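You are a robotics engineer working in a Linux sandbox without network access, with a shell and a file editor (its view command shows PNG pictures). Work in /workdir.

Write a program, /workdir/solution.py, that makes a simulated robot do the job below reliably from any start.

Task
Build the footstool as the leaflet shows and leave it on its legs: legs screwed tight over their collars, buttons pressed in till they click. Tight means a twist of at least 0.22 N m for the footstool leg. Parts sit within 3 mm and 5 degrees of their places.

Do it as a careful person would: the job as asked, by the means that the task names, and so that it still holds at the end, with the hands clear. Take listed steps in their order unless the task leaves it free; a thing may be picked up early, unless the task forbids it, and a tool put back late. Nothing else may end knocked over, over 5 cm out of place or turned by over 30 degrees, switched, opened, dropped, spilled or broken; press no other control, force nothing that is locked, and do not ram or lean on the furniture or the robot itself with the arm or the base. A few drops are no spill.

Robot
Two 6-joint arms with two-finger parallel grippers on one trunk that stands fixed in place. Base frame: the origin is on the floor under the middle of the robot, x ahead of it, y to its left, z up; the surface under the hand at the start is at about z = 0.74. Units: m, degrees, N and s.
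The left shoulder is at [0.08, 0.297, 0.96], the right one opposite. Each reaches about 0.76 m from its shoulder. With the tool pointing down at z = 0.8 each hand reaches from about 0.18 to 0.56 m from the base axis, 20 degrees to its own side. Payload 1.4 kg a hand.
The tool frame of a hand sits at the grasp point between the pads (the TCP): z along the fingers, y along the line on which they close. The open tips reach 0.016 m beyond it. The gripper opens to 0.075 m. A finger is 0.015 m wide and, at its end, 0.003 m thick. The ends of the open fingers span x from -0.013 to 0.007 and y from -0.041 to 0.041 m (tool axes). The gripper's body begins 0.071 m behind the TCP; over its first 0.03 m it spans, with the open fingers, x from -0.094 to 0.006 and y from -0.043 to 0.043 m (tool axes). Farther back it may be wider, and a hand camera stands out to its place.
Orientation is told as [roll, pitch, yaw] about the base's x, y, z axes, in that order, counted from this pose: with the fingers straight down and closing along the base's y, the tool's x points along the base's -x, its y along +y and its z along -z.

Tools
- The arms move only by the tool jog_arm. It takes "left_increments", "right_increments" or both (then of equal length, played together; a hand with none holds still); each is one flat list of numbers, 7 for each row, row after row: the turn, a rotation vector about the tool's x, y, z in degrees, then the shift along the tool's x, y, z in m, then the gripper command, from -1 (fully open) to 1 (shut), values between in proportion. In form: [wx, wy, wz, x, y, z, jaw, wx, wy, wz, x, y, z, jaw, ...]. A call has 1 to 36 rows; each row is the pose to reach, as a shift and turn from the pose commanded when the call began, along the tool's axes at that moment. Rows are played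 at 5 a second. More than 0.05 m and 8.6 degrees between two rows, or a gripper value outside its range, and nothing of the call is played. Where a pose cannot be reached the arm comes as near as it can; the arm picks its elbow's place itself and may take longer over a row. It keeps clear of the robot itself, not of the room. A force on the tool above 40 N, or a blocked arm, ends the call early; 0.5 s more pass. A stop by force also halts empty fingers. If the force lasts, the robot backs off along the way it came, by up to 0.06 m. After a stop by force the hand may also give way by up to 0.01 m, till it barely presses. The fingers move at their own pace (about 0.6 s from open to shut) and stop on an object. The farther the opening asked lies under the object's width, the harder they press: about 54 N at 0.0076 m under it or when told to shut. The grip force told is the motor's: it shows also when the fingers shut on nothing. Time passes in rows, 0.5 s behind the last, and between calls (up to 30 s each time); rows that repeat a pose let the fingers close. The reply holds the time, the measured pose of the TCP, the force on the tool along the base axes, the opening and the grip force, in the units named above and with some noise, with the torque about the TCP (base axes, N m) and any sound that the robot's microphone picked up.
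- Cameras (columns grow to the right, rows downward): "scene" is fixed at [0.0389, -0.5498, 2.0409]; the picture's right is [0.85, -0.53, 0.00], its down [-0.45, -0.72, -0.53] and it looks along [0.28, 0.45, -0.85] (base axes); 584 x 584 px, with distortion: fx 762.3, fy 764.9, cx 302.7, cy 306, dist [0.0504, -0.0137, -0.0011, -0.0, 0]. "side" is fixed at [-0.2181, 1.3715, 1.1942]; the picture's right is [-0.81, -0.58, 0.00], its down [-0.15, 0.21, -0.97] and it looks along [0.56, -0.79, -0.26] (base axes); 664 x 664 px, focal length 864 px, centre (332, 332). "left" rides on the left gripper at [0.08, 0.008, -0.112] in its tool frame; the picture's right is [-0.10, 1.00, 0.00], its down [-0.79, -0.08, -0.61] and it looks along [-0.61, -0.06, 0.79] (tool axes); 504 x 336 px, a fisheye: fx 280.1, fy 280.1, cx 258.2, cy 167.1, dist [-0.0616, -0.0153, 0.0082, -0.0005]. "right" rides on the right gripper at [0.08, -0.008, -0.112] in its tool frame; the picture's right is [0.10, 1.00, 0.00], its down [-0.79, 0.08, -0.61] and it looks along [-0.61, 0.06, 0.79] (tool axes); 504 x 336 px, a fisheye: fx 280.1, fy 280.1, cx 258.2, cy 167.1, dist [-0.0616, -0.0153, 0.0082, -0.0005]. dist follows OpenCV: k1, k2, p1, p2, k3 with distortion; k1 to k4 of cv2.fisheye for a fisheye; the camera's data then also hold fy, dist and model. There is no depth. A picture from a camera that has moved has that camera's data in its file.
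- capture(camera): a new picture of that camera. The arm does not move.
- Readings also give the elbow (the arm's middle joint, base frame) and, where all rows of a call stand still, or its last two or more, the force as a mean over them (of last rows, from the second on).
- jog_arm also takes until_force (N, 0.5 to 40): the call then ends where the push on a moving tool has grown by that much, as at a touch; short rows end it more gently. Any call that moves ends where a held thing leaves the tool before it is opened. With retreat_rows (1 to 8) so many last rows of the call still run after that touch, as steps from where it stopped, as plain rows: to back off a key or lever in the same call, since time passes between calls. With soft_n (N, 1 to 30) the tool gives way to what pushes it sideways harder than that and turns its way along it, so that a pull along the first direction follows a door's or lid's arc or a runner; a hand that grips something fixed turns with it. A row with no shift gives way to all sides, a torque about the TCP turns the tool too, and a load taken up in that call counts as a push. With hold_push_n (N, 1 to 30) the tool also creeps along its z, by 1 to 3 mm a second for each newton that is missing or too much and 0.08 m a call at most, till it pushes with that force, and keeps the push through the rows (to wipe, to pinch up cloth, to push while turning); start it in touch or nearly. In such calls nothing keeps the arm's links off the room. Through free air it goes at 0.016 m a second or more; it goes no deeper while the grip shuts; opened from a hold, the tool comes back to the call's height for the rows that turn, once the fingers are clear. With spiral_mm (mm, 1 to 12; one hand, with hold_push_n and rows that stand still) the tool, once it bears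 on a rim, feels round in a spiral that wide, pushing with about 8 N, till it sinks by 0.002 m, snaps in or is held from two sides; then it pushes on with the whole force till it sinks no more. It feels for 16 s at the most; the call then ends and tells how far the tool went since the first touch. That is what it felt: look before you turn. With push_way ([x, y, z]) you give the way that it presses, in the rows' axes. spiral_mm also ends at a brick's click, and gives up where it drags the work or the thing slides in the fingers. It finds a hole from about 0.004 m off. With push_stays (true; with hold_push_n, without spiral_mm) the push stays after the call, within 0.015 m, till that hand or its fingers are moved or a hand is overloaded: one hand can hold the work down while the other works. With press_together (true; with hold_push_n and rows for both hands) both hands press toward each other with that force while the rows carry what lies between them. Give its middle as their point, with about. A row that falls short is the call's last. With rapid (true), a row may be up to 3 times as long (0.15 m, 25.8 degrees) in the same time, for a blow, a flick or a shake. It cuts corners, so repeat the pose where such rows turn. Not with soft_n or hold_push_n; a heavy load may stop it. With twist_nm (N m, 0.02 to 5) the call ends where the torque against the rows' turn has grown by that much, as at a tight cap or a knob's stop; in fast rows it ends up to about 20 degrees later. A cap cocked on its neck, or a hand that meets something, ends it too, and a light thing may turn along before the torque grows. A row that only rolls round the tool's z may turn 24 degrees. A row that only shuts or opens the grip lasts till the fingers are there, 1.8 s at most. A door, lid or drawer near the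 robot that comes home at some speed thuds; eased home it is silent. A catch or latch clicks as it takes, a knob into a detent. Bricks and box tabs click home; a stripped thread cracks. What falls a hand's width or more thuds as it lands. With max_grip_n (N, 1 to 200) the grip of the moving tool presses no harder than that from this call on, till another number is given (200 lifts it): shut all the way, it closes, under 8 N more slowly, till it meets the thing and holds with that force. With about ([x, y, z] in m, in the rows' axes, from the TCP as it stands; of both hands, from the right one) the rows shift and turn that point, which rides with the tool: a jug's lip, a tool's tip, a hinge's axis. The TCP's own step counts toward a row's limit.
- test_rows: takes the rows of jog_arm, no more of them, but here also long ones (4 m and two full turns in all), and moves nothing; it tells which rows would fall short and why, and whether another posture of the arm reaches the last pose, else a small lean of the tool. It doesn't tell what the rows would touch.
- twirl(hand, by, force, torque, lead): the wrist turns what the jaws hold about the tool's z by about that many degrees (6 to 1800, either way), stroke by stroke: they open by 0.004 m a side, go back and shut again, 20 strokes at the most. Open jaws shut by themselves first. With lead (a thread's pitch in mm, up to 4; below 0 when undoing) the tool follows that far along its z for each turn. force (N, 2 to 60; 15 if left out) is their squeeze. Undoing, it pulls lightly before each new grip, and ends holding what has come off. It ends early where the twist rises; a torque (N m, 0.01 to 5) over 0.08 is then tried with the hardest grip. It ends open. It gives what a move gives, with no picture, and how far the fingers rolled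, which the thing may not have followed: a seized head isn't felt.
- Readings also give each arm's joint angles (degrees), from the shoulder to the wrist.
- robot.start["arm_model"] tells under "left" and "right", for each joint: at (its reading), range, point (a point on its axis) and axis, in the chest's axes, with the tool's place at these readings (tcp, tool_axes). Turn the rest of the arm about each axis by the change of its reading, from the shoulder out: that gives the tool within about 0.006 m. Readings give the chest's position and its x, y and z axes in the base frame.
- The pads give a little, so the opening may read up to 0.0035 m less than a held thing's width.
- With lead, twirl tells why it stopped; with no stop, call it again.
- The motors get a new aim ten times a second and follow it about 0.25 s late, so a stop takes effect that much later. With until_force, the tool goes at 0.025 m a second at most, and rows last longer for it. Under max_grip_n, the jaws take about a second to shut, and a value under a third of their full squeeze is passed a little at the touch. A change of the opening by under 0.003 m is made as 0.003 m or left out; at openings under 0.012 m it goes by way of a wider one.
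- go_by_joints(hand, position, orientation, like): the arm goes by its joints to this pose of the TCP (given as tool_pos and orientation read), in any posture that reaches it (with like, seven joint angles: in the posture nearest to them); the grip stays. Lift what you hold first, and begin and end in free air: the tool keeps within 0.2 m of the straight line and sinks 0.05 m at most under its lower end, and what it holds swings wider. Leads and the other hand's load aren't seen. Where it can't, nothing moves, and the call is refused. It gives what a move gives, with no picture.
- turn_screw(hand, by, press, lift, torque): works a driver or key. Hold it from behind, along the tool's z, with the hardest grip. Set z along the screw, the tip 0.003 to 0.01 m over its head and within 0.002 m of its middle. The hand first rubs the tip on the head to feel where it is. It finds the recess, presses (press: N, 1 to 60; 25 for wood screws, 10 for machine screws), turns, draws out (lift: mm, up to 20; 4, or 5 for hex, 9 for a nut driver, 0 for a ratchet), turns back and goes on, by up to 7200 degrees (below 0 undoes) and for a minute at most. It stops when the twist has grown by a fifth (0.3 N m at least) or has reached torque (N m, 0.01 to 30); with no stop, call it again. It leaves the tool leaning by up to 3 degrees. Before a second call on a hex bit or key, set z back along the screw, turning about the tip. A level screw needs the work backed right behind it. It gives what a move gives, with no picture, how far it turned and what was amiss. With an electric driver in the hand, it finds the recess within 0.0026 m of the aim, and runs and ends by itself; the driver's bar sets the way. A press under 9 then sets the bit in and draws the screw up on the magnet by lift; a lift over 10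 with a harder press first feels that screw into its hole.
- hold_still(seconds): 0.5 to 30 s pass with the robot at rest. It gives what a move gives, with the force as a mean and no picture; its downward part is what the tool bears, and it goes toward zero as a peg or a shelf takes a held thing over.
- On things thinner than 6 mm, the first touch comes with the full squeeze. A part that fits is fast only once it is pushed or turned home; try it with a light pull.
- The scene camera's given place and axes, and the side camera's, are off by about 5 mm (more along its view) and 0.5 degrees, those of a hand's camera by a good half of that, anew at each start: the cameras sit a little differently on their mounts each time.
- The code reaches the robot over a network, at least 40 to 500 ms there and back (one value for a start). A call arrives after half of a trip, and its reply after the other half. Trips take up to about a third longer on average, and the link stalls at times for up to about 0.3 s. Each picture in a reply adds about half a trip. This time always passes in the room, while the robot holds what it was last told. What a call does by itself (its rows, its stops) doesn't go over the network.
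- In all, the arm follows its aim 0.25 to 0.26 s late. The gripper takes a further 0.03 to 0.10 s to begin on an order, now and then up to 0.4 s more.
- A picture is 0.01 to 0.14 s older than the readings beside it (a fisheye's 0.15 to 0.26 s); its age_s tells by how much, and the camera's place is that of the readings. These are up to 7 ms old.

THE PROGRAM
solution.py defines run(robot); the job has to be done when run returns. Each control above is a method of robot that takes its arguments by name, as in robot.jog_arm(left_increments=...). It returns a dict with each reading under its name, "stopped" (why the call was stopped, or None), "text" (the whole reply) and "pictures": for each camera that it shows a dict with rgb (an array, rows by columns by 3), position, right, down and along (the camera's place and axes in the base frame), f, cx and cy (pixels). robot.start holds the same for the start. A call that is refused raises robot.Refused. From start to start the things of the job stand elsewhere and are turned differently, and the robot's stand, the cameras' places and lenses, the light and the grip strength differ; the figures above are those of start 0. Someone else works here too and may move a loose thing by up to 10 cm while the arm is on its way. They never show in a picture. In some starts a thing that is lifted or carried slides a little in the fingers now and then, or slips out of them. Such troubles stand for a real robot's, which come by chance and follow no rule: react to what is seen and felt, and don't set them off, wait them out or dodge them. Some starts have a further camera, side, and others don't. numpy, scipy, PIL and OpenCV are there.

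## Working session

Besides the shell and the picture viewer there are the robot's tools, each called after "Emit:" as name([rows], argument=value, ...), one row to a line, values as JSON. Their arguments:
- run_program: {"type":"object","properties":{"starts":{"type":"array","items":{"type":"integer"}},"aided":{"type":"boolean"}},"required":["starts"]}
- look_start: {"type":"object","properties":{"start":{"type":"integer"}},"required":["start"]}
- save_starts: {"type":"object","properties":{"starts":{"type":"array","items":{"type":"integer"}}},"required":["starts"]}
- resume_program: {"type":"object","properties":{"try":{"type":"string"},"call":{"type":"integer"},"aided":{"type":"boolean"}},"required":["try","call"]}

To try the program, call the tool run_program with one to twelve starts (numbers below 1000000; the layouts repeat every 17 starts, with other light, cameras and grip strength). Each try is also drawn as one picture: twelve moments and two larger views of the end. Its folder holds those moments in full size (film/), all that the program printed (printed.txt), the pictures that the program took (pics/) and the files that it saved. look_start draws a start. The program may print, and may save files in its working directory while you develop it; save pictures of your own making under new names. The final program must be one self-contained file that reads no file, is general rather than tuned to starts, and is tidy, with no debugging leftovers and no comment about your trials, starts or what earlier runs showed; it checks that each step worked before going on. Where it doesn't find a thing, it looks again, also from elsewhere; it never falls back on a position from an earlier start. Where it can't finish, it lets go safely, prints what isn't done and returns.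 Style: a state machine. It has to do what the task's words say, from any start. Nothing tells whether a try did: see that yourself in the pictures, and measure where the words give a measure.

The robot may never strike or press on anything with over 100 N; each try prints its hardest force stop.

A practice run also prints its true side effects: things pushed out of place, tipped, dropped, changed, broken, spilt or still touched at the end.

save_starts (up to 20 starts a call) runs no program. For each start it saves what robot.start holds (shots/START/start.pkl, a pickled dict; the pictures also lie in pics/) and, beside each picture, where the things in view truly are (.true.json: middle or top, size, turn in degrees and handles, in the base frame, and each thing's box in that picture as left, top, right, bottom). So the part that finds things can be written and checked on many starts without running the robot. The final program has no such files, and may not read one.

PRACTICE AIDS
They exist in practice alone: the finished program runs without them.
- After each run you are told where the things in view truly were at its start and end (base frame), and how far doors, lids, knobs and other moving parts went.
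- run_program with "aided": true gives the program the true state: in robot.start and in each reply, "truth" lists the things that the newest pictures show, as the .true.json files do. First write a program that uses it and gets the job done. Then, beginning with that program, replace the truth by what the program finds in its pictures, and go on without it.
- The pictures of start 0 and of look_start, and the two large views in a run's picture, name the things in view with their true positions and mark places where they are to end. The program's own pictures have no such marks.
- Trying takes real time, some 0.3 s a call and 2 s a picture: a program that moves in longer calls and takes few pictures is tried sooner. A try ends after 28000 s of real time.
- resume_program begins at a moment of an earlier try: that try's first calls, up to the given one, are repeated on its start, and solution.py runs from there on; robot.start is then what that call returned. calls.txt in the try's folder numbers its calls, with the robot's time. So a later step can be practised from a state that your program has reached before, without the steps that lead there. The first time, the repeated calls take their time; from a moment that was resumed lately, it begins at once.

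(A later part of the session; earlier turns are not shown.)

View /workdir/view/a.png

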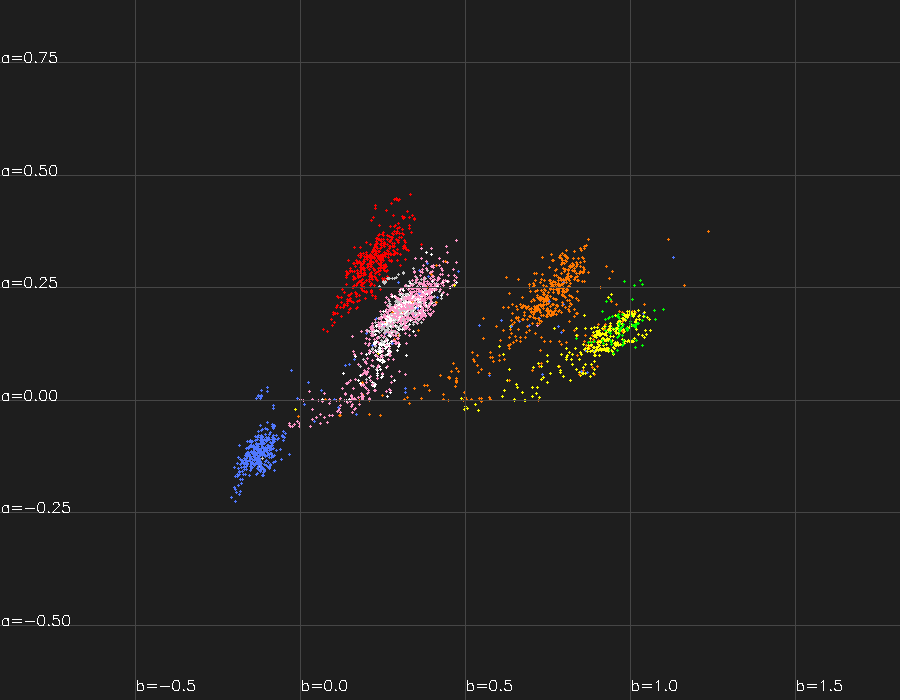

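```bash
cd /workdir && ls dev dev/src runs && cat dev/build.sh && cat dev/src/00_head.py
```

```text
dev:
an1.py
an2.py
an3.py
an4.py
ba1.pkl
ba4.pkl
ba5.pkl
ba9.pkl
build.sh
cam.py
kin.py
lib.py
mont.py
off.py
src
t_survey.py
tmp.py
tmp2.py
truth.py

dev/src:
00_head.py
05_parts.py
10_view.py
20_belief.py
40_arm.py

runs:
002_start0
004_start1
004_start4
004_start5
004_start9
005_start0
005_start10
005_start11
005_start12
005_start13
005_start14
005_start16
005_start2
005_start3
005_start6
005_start7
005_start8
#!/bin/bash
cd /workdir; cat dev/src/*.py > dev/lib.py; cat dev/lib.py "$@" > solution.py
"""Builds the buttoned footstool: collars, legs, turn over, slats, pad, buttons.

Poses are 4 x 4 matrices in the base frame. A hand's frame sits at the grasp point
and equals the base's axes when the fingers point down: x away from its camera,
y along the line on which the fingers close, z toward the wrist.
"""
import os

os.environ.setdefault("OMP_NUM_THREADS", "1")
os.environ.setdefault("OPENBLAS_NUM_THREADS", "1")

import cv2
import numpy as np
from scipy.spatial.transform import Rotation

cv2.setNumThreads(1)

DEG = np.pi / 180
MM = 1e-3
TABLE = 0.74
OPEN = 0.075
X, Y, Z = np.eye(3)


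class Trouble(Exception):
    """A step did not work out; the job looks again and goes on from what it sees."""


# ---------------------------------------------------------------- geometry

def turn(axis, angle):
    """Rotation matrices about the x, y or z axis (0, 1, 2) for one angle or many."""
    c, s = np.cos(angle), np.sin(angle)
    i, j = (axis + 1) % 3, (axis + 2) % 3
    R = np.zeros(np.shape(angle) + (3, 3))
    R[..., axis, axis] = 1
    R[..., i, i] = R[..., j, j] = c
    R[..., j, i], R[..., i, j] = s, -s
    return R


def rx(angle):
    return turn(0, angle)


def ry(angle):
    return turn(1, angle)


def rz(angle):
    return turn(2, angle)


def rot(vector):
    return cv2.Rodrigues(np.array(vector, float))[0]


def rotvec(R):
    return Rotation.from_matrix(R).as_rotvec()


def norm(v):
    return np.sqrt(np.sum(np.square(v), -1))


def unit(v):
    return v / (norm(v)[..., None] + 1e-12)


def cross(a, b):
    a, b = np.asarray(a), np.asarray(b)
    return a[..., [1, 2, 0]] * b[..., [2, 0, 1]] - a[..., [2, 0, 1]] * b[..., [1, 2, 0]]


def wrap(angle, period=2 * np.pi):
    return (angle + period / 2) % period - period / 2


def pose(p=(0, 0, 0), R=np.eye(3)):
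    T = np.zeros(np.broadcast_shapes(np.shape(p)[:-1], np.shape(R)[:-2]) + (4, 4))
    T[..., :3, :3], T[..., :3, 3], T[..., 3, 3] = R, p, 1
    return T


def inv(T):
    return np.linalg.inv(T)


def carry(T, points):
    """Points of a frame, seen from outside it."""
    return np.asarray(points, float) @ T[:3, :3].T + T[:3, 3]


def shifted(T, by):
    return pose(T[..., :3, 3] + by, T[..., :3, :3])


def moved(T, twist):
    """The pose shifted by twist[:3] and turned about its own origin by twist[3:]."""
    return pose(T[:3, 3] + twist[:3], rot(twist[3:]) @ T[:3, :3])


def gap(A, B):
    """The twist that takes pose A to pose B."""
    return np.r_[B[:3, 3] - A[:3, 3], rotvec(B[:3, :3] @ A[:3, :3].T)]


def lever(arm):
    """Matrix that refers a twist to a point that lies this far from its own."""
    A = np.eye(6)
    A[:3, 3:] = cross(np.eye(3), arm).T
    return A


def heading(T):
    return np.arctan2(T[1, 0], T[0, 0])


def lean(T):
    return np.arccos(np.clip(T[..., 2, 2], -1, 1))


# ---------------------------------------------------------------- the arms as drawn

SIDE = {"left": 1.0, "right": -1.0}
ROOT = {name: np.array([0.06, 0.3 * sign, 0.96]) for name, sign in SIDE.items()}
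LINKS = np.array([[0.02, 0, 0], [0, 0, 0.264], [0.245, 0, 0.06], [0, 0, -0.074],
                  [0, 0, 0], [-0.044, 0, -0.1663]])
JOINT_AXES = (2, 1, 1, 1, 0, 2)
JOINT_LOW = np.array([-140, -80, -66, -172, -83, -113]) * DEG
JOINT_HIGH = np.array([140, 113, 78, -5, 83, 113]) * DEG
TOOL_AXES = np.array([-1.0, 1.0, -1.0])


def chain(side, q):
    """Hand pose, and each joint's place, axis and link rotation, for one posture or many."""
    q = np.asarray(q, float)
    p = np.broadcast_to(ROOT[side], q.shape[:-1] + (3,))
    R = np.eye(3)
    places, axes, links = [], [], []
    for j, axis in enumerate(JOINT_AXES):
        R = R @ turn(axis, q[..., j])
        places.append(p)
        axes.append(R[..., axis])
        links.append(R)
        p = p + R @ LINKS[j]
    return pose(p, R), np.stack(places, -2), np.stack(axes, -2), np.stack(links, -3)


def forward(side, q):
    return chain(side, q)[0]


def jacobian(side, q, point=None):
    T, places, axes, _ = chain(side, q)
    point = T[:3, 3] if point is None else point
    return np.vstack([cross(axes, point - places).T, axes.T])


def inverse(side, T):
    """Elbow-up joint angles for one hand pose or many; NaN where it is too far."""
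    R = T[..., :3, :3]
    w = T[..., :3, 3] - R @ LINKS[5] - ROOT[side]
    swing = np.arctan2(w[..., 1], w[..., 0])
    M = rz(-swing) @ R
    pitch = np.arctan2(M[..., 0, 2], M[..., 2, 2])
    out = np.hypot(w[..., 0], w[..., 1]) - LINKS[0, 0] - LINKS[3, 2] * np.sin(pitch)
    up = w[..., 2] - LINKS[3, 2] * np.cos(pitch)
    upper, fore = norm(LINKS[1]), norm(LINKS[2])
    k = (out ** 2 + up ** 2 - upper ** 2 - fore ** 2) / (2 * upper * fore)
    bend = np.arccos(np.where(np.abs(k) <= 1, k, np.nan))
    shoulder = np.arctan2(out, up) - np.arctan2(fore * np.sin(bend), upper + fore * k)
    elbow = bend - np.arctan2(LINKS[2, 0], LINKS[2, 2])
    return np.stack([swing, shoulder, elbow, pitch - shoulder - elbow,
                     np.arcsin(np.clip(-M[..., 1, 2], -1, 1)),
                     np.arctan2(M[..., 1, 0], M[..., 1, 1])], -1)


def joint_room(q):
    """How far a posture keeps from the nearest joint limit; below zero if out of reach."""
    return np.nan_to_num(np.minimum(q - JOINT_LOW, JOINT_HIGH - q).min(-1), nan=-1.0)


def weight_torques(side, q):
    """Roughly what the arm's own weight puts on each joint, in N m."""
    T, p, axes, _ = chain(side, q)
    torque = np.zeros(6)
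    for mass, centre, joints in ((1.5, (p[1] + p[2]) / 2, 2), (1.0, (p[2] + p[3]) / 2, 3),
                                 (0.45, (p[3] + p[4]) / 2, 4), (0.4, p[4], 5),
                                 (0.7, p[4] - 0.07 * T[:3, 2], 6)):
        moment = cross(centre - p[:joints], -9.81 * mass * Z)
        torque[:joints] += np.sum(moment * axes[:joints], 1)
    return torque


# ---------------------------------------------------------------- the arms as they are

class Errors:
    """How an arm and its camera differ from their readings: values found from pictures."""

    ZERO, FLEX, PLAY, HANG = slice(0, 6), slice(6, 12), slice(12, 18), slice(18, 24)
    STRAY, STAND, MOUNT = slice(24, 30), slice(30, 36), slice(36, 42)
    SIZE = 42
    USUAL = np.r_[np.zeros(6), 0, 0.04, 0.02, 0.6, 0.7, 0, -0.1, -0.07, -0.04, -0.04, -0.1, -0.13,
                  0, 0, 0, 0.1, 0.2, 0, np.zeros(6), 0, 0, 0, 0, -0.7, 0, np.zeros(6)] * DEG
    SPREAD = np.r_[np.r_[0.8, 1.2, 2, 3, 3, 3, 0.001, 0.05, 0.15, 0.4, 0.5, 0.001, [0.06] * 6,
                         0.001, 0.04, 0.001, 0.12, 0.2, 0.001,
                         0.06, 0.06, 0.06, 0.1, 0.12, 0.15] * DEG,
                   [7 * MM] * 3, np.r_[0.5, 0.6, 0.1] * DEG,
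                   [2.5 * MM] * 3, [0.3 * DEG] * 3]

    def __init__(self, side, mount):
        self.side = side
        self.drawn_mount = mount
        self.values, self.spread = self.USUAL.copy(), self.SPREAD.copy()
        self.last_seen = np.zeros(6)

    def correct(self, step):
        self.values = self.values + step

    def joint_effects(self, q, slack, load):
        torque = weight_torques(self.side, q) + load
        return np.hstack([np.eye(6), np.diag(torque), np.diag(slack),
                          np.diag(np.tanh(torque / 0.15)), np.eye(6)])

    def stand(self):
        root = pose(ROOT[self.side])
        return moved(root, self.values[self.STAND]) @ inv(root)

    def mount(self):
        return moved(self.drawn_mount, self.values[self.MOUNT])

    def joints(self, q, slack, load=0.0):
        return q + self.joint_effects(q, slack, load) @ self.values[:30]

    def hand(self, q, slack, load=0.0):
        return self.stand() @ forward(self.side, self.joints(q, slack, load))

    def camera(self, q, slack, load=0.0):
        """The camera's pose, and the twist that each value gives it."""
        hand = self.hand(q, slack, load)
        camera = hand @ self.mount()
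        eye = camera[:3, 3]
        effects = np.hstack([jacobian(self.side, self.joints(q, slack, load), eye)
                             @ self.joint_effects(q, slack, load),
                             lever(eye - ROOT[self.side]), np.kron(np.eye(2), hand[:3, :3])])
        return camera, effects
```

```bash
cd /workdir && cat dev/src/05_parts.py dev/src/10_view.py
```

```text
# ---------------------------------------------------------------- the parts

class Solid:
    """A convex body, given by its faces and a ball that holds it."""

    def __init__(self, corners, normals):
        self.corners = np.asarray(corners, float)
        self.normals = unit(np.asarray(normals, float))
        self.levels = (self.corners @ self.normals.T).max(0)
        self.middle = self.corners.mean(0)
        self.radius = norm(self.corners - self.middle).max()

    def distance(self, P):
        return (P @ self.normals.T - self.levels).max(-1)

    def hides(self, eye, P, margin):
        """Whether the lines from the eye to the points pass through the body."""
        start = self.normals @ eye - self.levels - margin
        slope = (P - eye) @ self.normals.T
        at = -start / np.where(np.abs(slope) < 1e-9, 1e-9, slope)
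        enter = np.where(slope <= -1e-9, at, 0).max(-1)
        leave = np.where(slope > -1e-9, at, 1).min(-1)
        return np.maximum(enter, 0) < np.minimum(leave, 1 - (2 * MM + 3 * max(margin, 0)) / norm(P - eye))


def ring(count):
    angle = (np.arange(count) + 0.5) * 2 * np.pi / count
    return np.stack([np.cos(angle), np.sin(angle), np.zeros(count)], 1)


def grid(xs, ys, zs):
    return np.stack(np.meshgrid(xs, ys, zs, indexing="ij"), -1).reshape(-1, 3).astype(float)


def block(xs, ys, zs):
    ways = grid([-1, 0, 1], [-1, 0, 1], [-1, 0, 1])
    return Solid(grid(xs, ys, zs), ways[norm(ways) > 0])


def cone(low, high, r_low, r_high, at=(0, 0, 0)):
    round_ = ring(20)
    return Solid(np.vstack([round_ * r_low + low * Z, round_ * r_high + high * Z]) + at,
                 np.vstack([round_ + Z * (r_low - r_high) / (high - low), Z, -Z]))


def edge(points, face, other_face, rounding=0.0):
    """Points of an edge, a row each: place, the normals of the two faces, radius of rounding."""
    points = np.asarray(points, float)
    return np.hstack([points, np.broadcast_to(face, points.shape),
                      np.broadcast_to(other_face, points.shape), np.full((len(points), 1), rounding)])


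def straight(a, b, face, other_face, rounding=0.0, step=0.007):
    count = max(2, int(norm(np.subtract(b, a)) / step))
    return edge(np.linspace(a, b, 2 * count + 1)[1::2], face, other_face, rounding)


def rim(radius, z, face, count=40, rounding=0.0):
    return edge(ring(count) * radius + z * Z, face, ring(count), rounding)


def block_edges(xs, ys, zs, rounding=0.0, step=0.007):
    ends = np.array([xs, ys, zs]) + [rounding, -rounding]
    rows = []
    for i, j, k in ((0, 1, 2), (1, 2, 0), (2, 0, 1)):
        for m, n in np.ndindex(2, 2):
            line = np.zeros((2, 3))
            line[:, i], line[:, j], line[:, k] = ends[i], ends[j, m], ends[k, n]
            rows.append(straight(*line, np.eye(3)[j] * (2 * m - 1), np.eye(3)[k] * (2 * n - 1),
                                 rounding, step))
    return np.vstack(rows)


class Shape:
    """What a kind of part looks like and what room it takes."""

    def __init__(self, name, colour, solids, edges, holes=(), hole_radius=0.0, taper=None):
        self.name, self.colour, self.solids, self.edges = name, colour, solids, np.vstack(edges)
        self.holes, self.hole_radius = np.array(holes, float).reshape(-1, 3), hole_radius
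        self.taper = taper
        self.corners = np.vstack([solid.corners for solid in solids])
        self.radius = norm(self.corners).max()

    def distance(self, P):
        return np.min([solid.distance(P) for solid in self.solids], 0)

    def outline(self, eye):
        """The edge points that face an eye, the way across each edge, and which lie on the contour."""
        P, a, b, rounding = np.split(self.edges, [3, 6, 9], 1)
        sight = unit(eye - P)
        front_a, front_b = np.sum(a * sight, 1), np.sum(b * sight, 1)
        contour = (front_a > 0) != (front_b > 0)
        crease = (np.minimum(front_a, front_b) > 0.2) & (rounding[:, 0] < MM)
        if self.colour == "brass":
            contour, crease = front_a > 0.1, False
        out = unit(cross(cross(a, b), sight))
        out *= np.sign(np.sum(out * (b if self.colour == "brass" else a + b), 1))[:, None]
        shown = contour | crease
        P, out, contour = (P + out * rounding)[shown], out[shown], contour[shown]
        if self.taper:
            low, high, r_low, r_high = self.taper
            slope = (r_high - r_low) / (high - low)
            k = (r_low + slope * (eye[2] - low)) / (norm(eye[:2]) + 1e-9)
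            if abs(k) < 0.9:
                z = np.linspace(low, high, 41)[1::2, None]
                for angle in np.arctan2(eye[1], eye[0]) + np.arccos(k) * np.array([1, -1]):
                    way = rz(angle)[:, 0]
                    P = np.vstack([P, way * (r_low + slope * (z - low)) + z * Z])
                    out = np.vstack([out, np.tile(unit(way - slope * Z), (len(z), 1))])
                    contour = np.r_[contour, np.ones(len(z), bool)]
        return P, out, contour


def both(half):
    return [-half, half]


# The frame's own z points up when the stool stands on its legs.
BOLTS = grid(both(0.115), both(0.075), [-0.015])
NOTCH_X, NOTCH_HALF, NOTCH_END, NOTCH_FLOOR = 0.04, 0.0208, 0.0808, 0.003


def frame_shape():
    solids = [block([s * 0.1, s * 0.14], both(0.1), both(0.015)) for s in (1, -1)]
    edges = [block_edges(both(0.14), both(0.1), both(0.015))]
    inner, outer = NOTCH_X - NOTCH_HALF, NOTCH_X + NOTCH_HALF
    for s in (1, -1):
        solids += [block(both(0.14), [s * 0.06, s * 0.1], [-0.015, NOTCH_FLOOR]),
                   block(both(0.14), [s * NOTCH_END, s * 0.1], both(0.015))]
        edges.append(straight([-0.1, s * 0.06, -0.015], [0.1, s * 0.06, -0.015], -Z, -s * Y))
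        for up in (1, -1):
            edges.append(straight([s * 0.1, -0.06, up * 0.015], [s * 0.1, 0.06, up * 0.015], up * Z, -s * X))
        for a, b in ((-0.1, -outer), (-inner, inner), (outer, 0.1)):
            solids.append(block([a, b], [s * 0.06, s * 0.1], both(0.015)))
            edges.append(straight([a, s * 0.06, 0.015], [b, s * 0.06, 0.015], Z, -s * Y))
    solids += [cone(-0.015, 0, 0.004, 0.004, bolt) for bolt in BOLTS]
    return Shape("frame", "wood", solids, edges)


def slab(name, colour, x, y, z, rounding=0.0, **more):
    return Shape(name, colour, [block(both(x), both(y), both(z))],
                 [block_edges(both(x), both(y), both(z), rounding)], **more)


FRAME = frame_shape()
SLAT = slab("slat", "wood", 0.02, 0.08, 0.00575)
PAD = slab("pad", "yellow", 0.15, 0.11, 0.0225, 0.012, hole_radius=0.0035,
           holes=grid([-0.1, -0.0333, 0.0333, 0.1], both(0.04), [0.0225]))
RACK = slab("button rack", "walnut", 0.055, 0.1, 0.009, hole_radius=0.003,
            holes=grid(both(0.028), [-0.075, -0.025, 0.025, 0.075], [0.009]))
COLLAR = Shape("collar", "brass", [cone(-0.004, 0.004, 0.021, 0.021)],
               [rim(0.021, 0.004, Z), rim(0.021, -0.004, -Z)], grid([0], [0], both(0.004)), 0.004)
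LEG = Shape("leg", "wood", [cone(-0.065, 0.065, 0.019, 0.012)],
            [rim(0.019, -0.065, -Z, 28), rim(0.012, 0.065, Z, 28)], taper=(-0.065, 0.065, 0.019, 0.012))
BUTTON = Shape("button", "yellow", [cone(-0.004, 0.004, 0.013, 0.013), cone(-0.018, 0, 0.003, 0.003)],
               [rim(0.011, 0.002, Z, 40, 0.002), rim(0.011, -0.002, -Z, 40, 0.002)])


class Part:
    """A thing on the table. Its pose is its own, or counted from the part or hand that bears it."""

    def __init__(self, shape, T):
        self.shape, self.local, self.bearer = shape, T, None
        self.misses = 0

    def base(self):
        return np.eye(4) if self.bearer is None else self.bearer.pose

    @property
    def pose(self):
        return self.base() @ self.local

    @property
    def place(self):
        return self.pose[:3, 3]

    def correct(self, step):
        if step.any():
            self.local = moved(self.local, step)

    def __repr__(self):
        return f"{self.shape.name} at {np.round(self.place, 3).tolist()}"


# ---------------------------------------------------------------- the gripper as its camera sees it

# In mm, for the left hand fully open; the right hand is its mirror image.
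FINGER_LINES = (
    (-1, [[-7.5, -37.5, -13.1], [-1.3, -37.5, -16.5], [8.5, -37.5, -10.8], [19, -37.5, 2.7],
          [27.4, -37.5, 14.8], [46, -37.5, 43.8]]),
    (-1, [[-7, -39.7, -14.1], [-7, -44.5, 12.2], [-7, -62.2, 56.4], [-7, -62.1, 61.8], [42.9, -61.1, 63]]),
    (1, [[-8.2, 37.5, -11.2], [-0.4, 37.5, -14.7], [10, 37.5, -9], [25.8, 37.5, 9], [36.1, 37.5, 33.8]]),
    (1, [[-7, 40, -13.1], [-7, 45, 12.8], [-7, 60.2, 50.6], [-7, 60.4, 71.1], [47.5, 65.6, 67]]),
    (1, [[-7, 24.7, 64.2], [-7, 5.7, 64.3], [-7, 3, 65.3]]),
    (0, [[-0.2, -37, 71.1], [-0.8, -21.1, 71.1], [0.7, 1.4, 71.1]]))
GRIPPER_PATCHES = (
    (-1, FINGER_LINES[0][1] + [[60, -37.5, 66]] + FINGER_LINES[1][1][::-1]),
    (-1, [[-13.8, -37.5, 66.9], [-7.5, -37.5, -13.1]] + FINGER_LINES[1][1]),
    (1, FINGER_LINES[2][1] + [[60, 37.5, 66]] + FINGER_LINES[3][1][::-1]),
    (1, [[-16.9, 37.5, 71.2], [-8.2, 37.5, -11.2]] + FINGER_LINES[3][1]),
    (1, [[-7, 2.5, 64], [-7, 60, 64], [20, 60, 80], [20, 2.5, 80]]),
    (0, [[-1, -40, 71], [-1, 50, 71], [20, 72, 100], [20, 72, 130], [20, -60, 130], [20, -60, 100]]))


def on_gripper(side, opening, finger, corners, step, closed=False):
    """Points along a line on the gripper, in the hand's frame."""
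    corners = np.array(corners + corners[:1] * closed) * MM
    points = np.vstack([np.linspace(a, b, int(norm(b - a) / step) + 1, endpoint=False)
                        for a, b in zip(corners, corners[1:])] + [corners[-1]])
    return (points + Y * finger * (opening - OPEN) / 2) * [1, SIDE[side], 1]


# ---------------------------------------------------------------- pictures

class View:
    """A picture of a hand's fisheye camera, with the posture in which it was taken."""

    def __init__(self, picture, arm):
        self.rgb = np.asarray(picture["rgb"])[..., :3].astype(np.float32)
        self.focal = np.array([picture["f"], picture.get("fy", picture["f"])], float)
        self.centre = np.array([picture["cx"], picture["cy"]], float)
        self.bulge = np.r_[np.array(picture["dist"], float)[3::-1], 1.0]
        self.arm = arm
        self.posture = (arm.q.copy(), arm.slack.copy(), arm.load_torques())
        self.opening = arm.opening
        self.locate()
        self.mask_gripper(12)

    def locate(self):
        self.pose, self.effects = self.arm.errors.camera(*self.posture)

    def mask_gripper(self, margin):
        mask = np.zeros(self.rgb.shape[:2], np.uint8)
        to_camera = inv(self.arm.errors.mount())
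        for finger, corners in GRIPPER_PATCHES:
            points = on_gripper(self.arm.side, self.opening, finger, corners, 0.008, closed=True)
            cv2.fillPoly(mask, [np.round(self.lens(carry(to_camera, points))).astype(np.int32)], 1)
        self.gripper = cv2.dilate(mask, disc(2 * margin + 1))

    def free(self, pixels, margin=3):
        """Whether these pixels are in the picture and not behind the gripper."""
        return self.inside(pixels, margin) & (sample(self.gripper, pixels, cv2.INTER_NEAREST) == 0)

    def lens(self, P):
        """Pixels of points given in the camera's frame."""
        r = np.hypot(P[..., 0], P[..., 1]) + 1e-12
        angle = np.minimum(np.arctan2(r, P[..., 2]), 1.5)
        scale = angle * np.polyval(self.bulge, angle ** 2) / r
        return P[..., :2] * scale[..., None] * self.focal + self.centre

    def project(self, P):
        return self.lens((np.asarray(P) - self.pose[:3, 3]) @ self.pose[:3, :3])

    def slopes(self, P, origin):
        """Pixels of points, and how they move under a twist of the points about an origin."""
        U = self.project(P[:, None] + 1e-6 * np.eye(4, 3, -1))
        G = (U[:, 1:] - U[:, :1]).transpose(0, 2, 1) / 1e-6
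        return U[:, 0], np.concatenate([G, cross((P - origin)[:, None], G)], -1)

    def rays(self, pixels):
        d = (np.asarray(pixels, float) - self.centre) / self.focal
        r = norm(d) + 1e-12
        angle = r
        for _ in range(8):
            angle = r / np.polyval(self.bulge, angle ** 2)
        rays = np.concatenate([d * (np.sin(angle) / r)[..., None], np.cos(angle)[..., None]], -1)
        return rays @ self.pose[:3, :3].T

    def on_level(self, pixels, z):
        rays = self.rays(pixels)
        reach = (z - self.pose[2, 3]) / np.minimum(rays[..., 2], -1e-3)
        return self.pose[:3, 3] + rays * reach[..., None]

    def inside(self, pixels, margin=3):
        rows, columns = self.rgb.shape[:2]
        u, v = pixels[..., 0], pixels[..., 1]
        return ((u > margin) & (u < columns - 1 - margin) & (v > margin) & (v < rows - 1 - margin)
                & (norm((pixels - self.centre) / self.focal) < 0.93 - margin / self.focal[0]))


def sample(image, pixels, method=cv2.INTER_LINEAR):
    shape = pixels.shape[:-1]
    if not pixels.size:
        return np.zeros(shape + image.shape[2:], image.dtype)
    where = pixels.reshape(-1, shape[-1] if shape else 1, 2).astype(np.float32)
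    return cv2.remap(image, where, None, method, borderMode=cv2.BORDER_REPLICATE).reshape(shape + image.shape[2:])


def disc(size):
    return cv2.getStructuringElement(cv2.MORPH_ELLIPSE, (size, size))


def patches(mask, least, most):
    """The connected patches of a mask that keep off its rim: window, own mask, area."""
    count, labels, stats, _ = cv2.connectedComponentsWithStats(mask.astype(np.uint8))
    for i in range(1, count):
        x, y, w, h, area = stats[i]
        if (least <= area <= most and x >= 4 and y >= 4
                and x + w <= mask.shape[1] - 4 and y + h <= mask.shape[0] - 4):
            window = np.s_[y - 4:y + h + 4, x - 4:x + w + 4]
            yield window, (labels[window] == i).astype(np.uint8), area


def centroid(window, weights):
    v, u = np.mgrid[window]
    return np.array([np.sum(weights * u), np.sum(weights * v)]) / weights.sum()


def dark_dots(rgb):
    """Middles of small dark spots in warm-coloured surfaces: the holes of the parts."""
    red = cv2.GaussianBlur(rgb[..., 0], (0, 0), 0.5)
    depth = 1 - (red + 4) / (cv2.morphologyEx(red, cv2.MORPH_CLOSE, disc(17)) + 4)
    found = []
    for window, own, area in patches(depth > 0.3, 4, 260):
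        h, w = np.array(own.shape) - 8
        if max(w, h) > 3 * min(w, h) or area < 0.5 * w * h or depth[window][own > 0].max() < 0.42:
            continue
        near = cv2.dilate(own, np.ones((3, 3)))
        ring = cv2.dilate(own, disc(7)) > near
        r, _, b = rgb[window][ring].T
        if np.percentile((r - b) / (r + b + 8), 10) > 0.03 and np.mean(depth[window][ring] > 0.3) < 0.05:
            found.append(centroid(window, np.clip(depth[window] - 0.15, 0, 0.5) * near))
    return np.array(found).reshape(-1, 2)


def yellow_ovals(rgb):
    """Middles of whole yellow ovals: the heads of the buttons."""
    r, g, b = cv2.GaussianBlur(rgb, (0, 0), 0.7).transpose(2, 0, 1)
    mask = ((g - b - 0.5 * np.abs(r - g)) / (g + 10) > 0.3) & (g > 40)
    found = []
    for window, own, _ in patches(mask, 60, 3000):
        outline = max(cv2.findContours(own, cv2.RETR_EXTERNAL, cv2.CHAIN_APPROX_NONE)[0], key=len)
        width, length = cv2.fitEllipse(outline)[1]
        if abs(cv2.contourArea(outline) / (np.pi * width * length / 4 + 1e-9) - 1) < 0.04:
            found.append(centroid(window, own))
    return np.array(found).reshape(-1, 2)
```

```bash
cd /workdir && cat dev/src/20_belief.py dev/src/40_arm.py dev/t_survey.py dev/off.py dev/truth.py
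```

```text
# ---------------------------------------------------------------- joint estimate

class Belief:
    """A Kalman filter over items (arm errors, landmarks, parts) that can each be corrected."""

    def __init__(self):
        self.index = {}
        self.P = np.zeros((0, 0))

    def forget(self, item, spread):
        """Enter an item, or make it uncertain again and unrelated to the others."""
        spread = np.asarray(spread, float)
        if item not in self.index:
            self.index[item] = np.arange(len(spread)) + len(self.P)
            self.P = np.pad(self.P, (0, len(spread)))
        i = self.index[item]
        self.P[i, :] = self.P[:, i] = 0
        self.P[i, i] = spread ** 2

    def blur(self, item, spread):
        i = self.index[item]
        self.P[i, i] += np.square(spread)

    def fade(self, item, part, kept, spread):
        i = self.index[item][part]
        self.P[i, :] *= kept[:, None]
        self.P[:, i] *= kept
        self.P[i, i] += (1 - kept ** 2) * spread ** 2

    def effects(self, pieces):
        H = np.zeros((len(pieces[0][1]), len(self.P)))
        for item, matrix in pieces:
            H[:, self.index[item]] += matrix
        return H

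    def update(self, H, misfit):
        """Take in measurements whose noise has been scaled to one."""
        HP = H @ self.P
        gain = np.linalg.solve(HP @ H.T + np.eye(len(H)), HP).T
        step = gain @ misfit
        self.P = self.P - gain @ HP
        self.P = (self.P + self.P.T) / 2
        for item, i in self.index.items():
            item.correct(step[i])

    def enter_posture(self, view):
        """What no model of the arm explains holds only near the posture where it was seen."""
        errors, q = view.arm.errors, view.posture[0]
        way = np.abs(q - errors.last_seen)
        kept = 0.97 * np.exp(-way / (6 * DEG) - norm(way) / (40 * DEG))
        self.fade(errors, Errors.STRAY, kept, Errors.SPREAD[Errors.STRAY])
        errors.last_seen = q


class Landmark:
    """A hole or a button's head, as a point."""

    LEVELS = {"dot": (TABLE + 0.018, 0.018), "oval": (TABLE + 0.0185, 0.003)}

    def __init__(self, kind, place):
        self.kind, self.place, self.sightings = kind, place, 0

    def correct(self, step):
        self.place = self.place + step


def best_pairing(expected, S, found, allowed, credit):
    """The set of (expected, found) pairs that is most likely taken together."""
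    count = len(expected)
    own = np.arange(count)

    def merits(mean, cov):
        blocks = cov.reshape(count, 2, count, 2)[own, :, own]
        d = found[None] - mean.reshape(-1, 1, 2)
        distance = np.einsum("lfi,lij,lfj->lf", d, np.linalg.inv(blocks), d)
        merit = (credit - np.log(np.linalg.det(blocks)) / 2)[:, None] - distance / 2
        return np.where(allowed & (distance < 14), merit, -np.inf)

    first = merits(expected.ravel(), S)
    best, best_total, tried = [], 0.0, set()
    for flat in np.argsort(-first, axis=None)[:60]:
        pair = np.unravel_index(flat, first.shape)
        if pair in tried or not np.isfinite(first[pair]):
            continue
        mean, cov, merit, pairs, total = expected.ravel(), S, first, [], 0.0
        while merit[pair] > 0 or not pairs:
            pairs.append(pair)
            total += merit[pair]
            i = slice(2 * pair[0], 2 * pair[0] + 2)
            gain = cov[:, i] @ np.linalg.inv(cov[i, i] + 1e-3 * np.eye(2))
            mean, cov = mean + gain @ (found[pair[1]] - mean[i]), cov - gain @ cov[i]
            merit = merits(mean, cov)
            merit[[a for a, _ in pairs]] = merit[:, [b for _, b in pairs]] = -np.inf
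            pair = np.unravel_index(merit.argmax(), merit.shape)
        tried.update(pairs)
        if total > best_total:
            best, best_total = pairs, total
    return best


def robust_step(J, misfit, noise, prior, offset, scale):
    """Least squares that discounts misfits beyond the scale. Gives the step and the weights."""
    step = np.zeros(J.shape[1])
    for _ in range(4):
        weights = 1 / (noise ** 2 * (1 + ((misfit - J @ step) / scale) ** 2) ** 2)
        step = np.linalg.solve(J.T @ (J * weights[:, None]) + prior, J.T @ (weights * misfit) - prior @ offset)
    return step, weights


def find_mount(arm, views):
    """Find how the camera sits on the hand from the fingers' outline, which all its views share."""
    def steepness(view):
        level = np.log(view.rgb + 10)
        return np.hypot(cv2.Sobel(level, -1, 1, 0), cv2.Sobel(level, -1, 0, 1)).mean(2)

    outline = np.median([steepness(view) for view in views], 0)
    lines = [on_gripper(arm.side, OPEN, finger, corners, 0.002) for finger, corners in FINGER_LINES]
    points = np.vstack([(line[1:] + line[:-1]) / 2 for line in lines])
    along = np.vstack([np.diff(line, axis=0) for line in lines])
    errors, view = arm.errors, views[0]
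    prior = np.diag(Errors.SPREAD[Errors.MOUNT] ** -2)
    for reach in (16, 12, 8, 5, 3, 2, 2):
        view.pose = errors.mount()
        pixels, G = view.slopes(points, view.pose[:3, 3])
        across = unit(np.einsum("nij,nj->ni", G[:, :, :3], along))[:, ::-1] * [1, -1]
        offsets = np.arange(-reach, reach + 0.01, 0.1)
        profile = sample(outline, pixels[:, None] + across[:, None] * offsets[:, None], cv2.INTER_CUBIC)
        misfit = offsets[(profile * np.exp(-(offsets / reach) ** 2 / 4.5)).argmax(1)]
        errors.values[Errors.MOUNT] += robust_step(-np.einsum("ni,nij->nj", across, G), misfit, 1.5, prior,
                                                   errors.values[Errors.MOUNT], reach / 1.5)[0]
    if np.median(np.abs(misfit)) < 0.6:
        errors.spread[Errors.MOUNT] = [0.5 * MM] * 3 + [0.15 * DEG] * 3
    else:
        errors.values[Errors.MOUNT] = 0
    for view in views:
        view.locate()
        view.mask_gripper(3)


def calibrate(arms, views):
    """Find the arms' errors from the holes and buttons that the views have in common."""
    belief, marks, noise = Belief(), [], 0.7
    for arm in arms:
        belief.forget(arm.errors, arm.errors.spread)

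    def expect(view, some):
        pixels, G = view.slopes(np.array([m.place for m in some]), view.pose[:3, 3])
        return pixels, np.vstack([belief.effects([(view.arm.errors, -g @ view.effects), (m, g[:, :3])])
                                  for m, g in zip(some, G)])

    def take_in(view, some, seen):
        if some:
            pixels, H = expect(view, some)
            belief.update(H / noise, (seen - pixels).ravel() / noise)
            view.locate()
            for mark in some:
                mark.sightings += 1

    for view in views:
        belief.enter_posture(view)
        view.locate()
        dots = dark_dots(view.rgb)
        ovals = [o for o in yellow_ovals(view.rgb) if np.all(norm(dots - o) > 6)]
        found = np.vstack([dots, *ovals])
        kinds = np.array(["dot"] * len(dots) + ["oval"] * len(ovals))
        places = view.on_level(found, TABLE + 0.018)
        keep = (view.free(found) & (norm(places - view.pose[:3, 3]) < 0.62)
                & (places[:, 0] < 0.8) & (places[:, 0] > 0.12))
        found, kinds = found[keep], kinds[keep]
        shown = [m for m in marks if view.inside(view.project(m.place), -25)]
        pairs = []
        if shown and len(found):
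            pixels, H = expect(view, shown)
            pairs = best_pairing(pixels, H @ belief.P @ H.T + noise ** 2 * np.eye(len(H)), found,
                                 np.array([m.kind for m in shown])[:, None] == kinds,
                                 np.array([7.0 if m.sightings > 1 else 5.5 for m in shown]))
            if len(pairs) < 3:
                pairs = []
            take_in(view, [shown[a] for a, _ in pairs], found[[b for _, b in pairs]])
        if pairs or len(marks) < 8:
            fresh = sorted(set(range(len(found))) - {b for _, b in pairs})
            new = [Landmark(kinds[b], view.on_level(found[b], Landmark.LEVELS[kinds[b]][0]))
                   for b in fresh]
            for mark in new:
                belief.forget(mark, [0.2, 0.2, Landmark.LEVELS[mark.kind][1]])
            take_in(view, new, found[fresh])
            marks += new
        view.paired = len(pairs)  # DEV
    for view in views:
        view.locate()
    return [mark for mark in marks if mark.sightings > 1]


# ---------------------------------------------------------------- moving an arm


STIFFNESS = np.array([80.0, 80.0, 80.0, 10.0, 10.0, 10.0])
FRICTION = np.array([0.25, 1.1, 1.0, 0.68, 0.68, 0.7]) * DEG


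class Arm:
    """One arm: its readings, the aim that it was last given, and motion with friction allowed for."""

    def __init__(self, robot, side):
        self.robot, self.side = robot, side
        self.slack = np.zeros(6)
        self.q = None
        self.read(robot.start)
        self.aim = self.q.copy()
        self.jaw = OPEN
        self.held = None
        self.friction = FRICTION.copy()
        self.offset = np.zeros(6)
        picture = robot.start["pictures"].get(side) or robot.capture(camera=side)["pictures"][side]
        u, _, vt = np.linalg.svd(np.array([picture["right"], picture["down"], picture["along"]]).T)
        self.errors = Errors(side, inv(forward(side, self.q)) @ pose(picture["position"], u @ vt))

    def read(self, reply):
        side, sign = self.side, SIDE[self.side]
        j = reply[side + "_joint angles"]
        q = np.array([-sign * j[0], j[1], j[3] - 90, j[4] - 90, sign * (j[5] - 90), sign * j[6]]) * DEG
        told = pose(reply[side + "_tool_pos"],
                    Rotation.from_euler("xyz", reply[side + "_orientation"], degrees=True).as_matrix())
        weights = np.repeat([5.0, 0.75], 3)
        A = jacobian(side, q) * weights[:, None]
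        q = q + np.linalg.solve(A.T @ A + np.eye(6), A.T @ (gap(forward(side, q), told) * weights))
        self.q = q
        self.opening = reply[side + "_grip_width"]
        self.grip_force = reply[side + "_grip_force"]
        self.force = np.array(reply[side + "_contact_force"])
        self.torque = np.array(reply[side + "_ft_torque"])
        self.reply = reply

    def load_torques(self):
        return np.zeros(6)

    def hand(self):
        return self.errors.hand(self.q, self.slack, self.load_torques())

    def solve(self, T, slack=None):
        """The readings at which the hand truly has this pose."""
        slack = self.slack if slack is None else slack
        true = inverse(self.side, inv(self.errors.stand()) @ T)
        q = true
        if np.all(np.isfinite(true)):
            for _ in range(2):
                q = q + true - self.errors.joints(q, slack, self.load_torques())
        return q

    def send(self, aims, jaws=None, **options):
        """Play joint aims as rows, one aim a row."""
        jaws = np.broadcast_to(self.jaw if jaws is None else jaws, len(aims))
        for first in range(0, len(aims), 24):
            back, rows = inv(forward(self.side, self.aim)), []
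            for aim, jaw in zip(aims[first:first + 24], jaws[first:first + 24]):
                step = back @ forward(self.side, aim)
                rows += [*(rotvec(step[:3, :3]) * TOOL_AXES / DEG), *(step[:3, 3] * TOOL_AXES),
                         np.clip(1 - 2 * jaw / OPEN, -1, 1)]
            before = self.q
            self.read(self.robot.jog_arm(**{self.side + "_increments": [float(v) for v in rows]}, **options))
            self.aim, self.jaw = np.array(aim), float(jaw)
            if self.reply["stopped"]:
                break
        return self.reply

    def follow(self, postures, rest=1, **options):
        """Go through postures, each joint's aim leading it by what its friction holds back."""
        lead, last, aims = self.aim - self.q - self.offset, self.q, []
        lead = np.clip(lead, -self.friction, self.friction)
        for q in postures:
            way = q - last
            moving = np.abs(way) > 0.02 * DEG
            lead = np.where(moving, np.sign(way) * self.friction, lead)
            self.slack = np.clip(self.slack + way * moving / (0.1 * DEG), -1, 1)
            last = np.where(moving, q, last)
            aims.append(q + lead + self.offset)
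        return self.send(self.in_rows(aims) + aims[-1:] * rest, **options)

    def in_rows(self, aims):
        rows, last = [], self.aim
        for aim in aims:
            step = gap(forward(self.side, last), forward(self.side, aim))
            count = int(max(norm(step[:3]) / 0.046, norm(step[3:]) / (7.6 * DEG))) + 1
            rows += list(np.linspace(last, aim, count + 1)[1:])
            last = aim
        return rows

    def swing(self, q, **options):
        T = forward(self.side, np.linspace(self.q, q, 9))
        steps = np.array([gap(a, b) for a, b in zip(T, T[1:])])
        count = int(8 * max(norm(steps[:, :3]).max() / 0.042, norm(steps[:, 3:]).max() / (7 * DEG))) + 1
        return self.follow(np.linspace(self.q, q, count + 1)[1:], **options)

    def glide(self, T, step=0.02, **options):
        start = self.hand()
        way = gap(start, T)
        count = int(max(norm(way[:3]) / step, norm(way[3:]) / (6 * DEG))) + 1
        postures = [self.solve(moved(start, way * (i + 1) / count)) for i in range(count)]
        if joint_room(np.array(postures)).min() < -3 * DEG:
            raise Trouble("out of reach")
        return self.follow(postures, **options)

    def look(self):
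        return View(self.robot.capture(camera=self.side)["pictures"][self.side], self)

SURVEY = {
    "left": [(0.32, 0.08, 0.97, 0, 0, -25), (0.40, 0.00, 0.95, 8, 0, -85), (0.52, 0.10, 0.95, -8, -25, -35),
             (0.41, 0.36, 0.98, 12, 8, -95), (0.25, 0.33, 0.98, -5, 8, -5), (0.43, 0.16, 0.96, -14, 5, 70),
             (0.40, 0.46, 0.98, -8, -5, 85), (0.28, 0.58, 0.98, 12, 0, 10)],
    "right": [(0.32, -0.12, 0.97, 0, 0, 15), (0.42, -0.02, 0.95, -10, -5, 80), (0.52, -0.16, 0.95, 8, -25, 15),
              (0.42, -0.10, 0.96, 14, 5, -65), (0.40, -0.33, 0.97, 6, -3, -90), (0.25, -0.35, 0.98, 5, 8, 0),
              (0.42, -0.45, 0.96, -12, 5, 75), (0.50, -0.27, 0.95, -22, 0, 90)]}
PARK=np.array([70,-10,22,-20,0,0])*DEG
def placed(x,y,z,r,p,w): return pose([x,y,z],rz(w*DEG)@ry(p*DEG)@rx(r*DEG))
import pickle
class Rec:
    def __init__(s,r): s.r=r; s.log=[('start',{},r.start)]; s.start=r.start; s.Refused=r.Refused
    def __getattr__(s,n):
        def f(**k):
            x=getattr(s.r,n)(**k); s.log.append((n,k,x)); return x
        return f
def run(robot):
    np.set_printoptions(precision=2,suppress=True,linewidth=170)
    robot=Rec(robot)
    arms={s:Arm(robot,s) for s in SIDE}
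    views=[]
    park=lambda a:a.swing(PARK*[SIDE[a.side],1,1,1,1,1])
    park(arms['right'])
    for s,a in arms.items():
        for P in SURVEY[s]:
            a.swing(inverse(s,placed(*P)),rest=3); views.append(a.look())
        if s=='left': park(a)
    for v in views: v.side=v.arm.side; v.arm=None; v.rgb=v.rgb.astype(np.uint8)
    pickle.dump(([v.__dict__ for v in views],{s:a.errors.drawn_mount for s,a in arms.items()},robot.start),open('survey.pkl','wb'))
    a=arms['right']; rng=np.random.default_rng(0); out=[]
    for k in range(3):
        a.swing(inverse('right',placed(.35+.07*k,-.2,.93,0,-10*k,20)),rest=2)
        for i in range(3):
            q=a.solve(shifted(a.hand(),rng.normal(0,.003,3)))
            e=[]
            for it in range(3):
                q0=a.q.copy(); a.follow([q],rest=2); e.append(norm(gap(forward('right',a.q),forward('right',q))[:3])*1e3); out.append((q0,q,a.aim.copy(),a.q.copy()))
    pickle.dump(out,open('fine.pkl','wb'))
import sys,pickle,glob,time; sys.path.insert(0,'/workdir/dev')
from lib import *
import lib
np.set_printoptions(precision=2,suppress=True,linewidth=170)
def load_survey(d):
    vs,mounts,start=pickle.load(open(d+'/survey.pkl','rb'))
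    class R: pass
    r=R(); r.start=start
    arms={s:Arm(r,s) for s in SIDE}; views=[]
    for x in vs:
        a=arms[x['side']]; a.q,a.slack=x['posture'][:2]; a.opening=x['opening']
        p=dict(start['pictures'][x['side']]); p['rgb']=x['rgb']
        views.append(View(p,a))
    return arms,views,start['truth']
def show(ims,name='a',cols=2,z=1):
    ims=[cv2.resize(np.clip(i,0,255).astype(np.uint8),None,fx=z,fy=z,interpolation=cv2.INTER_CUBIC) for i in ims]
    while len(ims)%cols: ims.append(ims[0]*0)
    cv2.imwrite(f'/workdir/view/{name}.png',np.vstack([np.hstack(ims[i:i+cols]) for i in range(0,len(ims),cols)])[...,::-1])
import json,glob,numpy as np
def things(i):
    out=[]
    for f in glob.glob(f'/workdir/shots/{i}/pics/*.true.json'):
        for t in json.load(open(f))['things']:
            if not any(o['name']==t['name'] and np.allclose(o['centre'],t['centre'],atol=1e-3) for o in out): out.append(t)
    return out
if __name__=='__main__':
    keys=set();names=set()
    for i in range(17):
        T=things(i)
        print('--',i)
        for n in sorted(set(t['name'] for t in T)):
            names.add(n)
            L=[t for t in T if t['name']==n]
            for t in L: keys|=set(t)
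            if 'footstool' in n or 'collar' in n:
                print(' ',n.split()[-1],len(L),' '.join('(%d,%d%s%s%s)'%(t['centre'][0]*1e3,t['centre'][1]*1e3,(' y%d'%t['yaw']) if n.split()[-1] in('frame','pad','slat') else '',(' t%d'%t['tilt']) if t['tilt'] else '', (' z%.3f'%t['foot_top_z'][0]) if abs(t['foot_top_z'][0]-.74)>.0011 else '') for t in L))
    print(keys,names)
```

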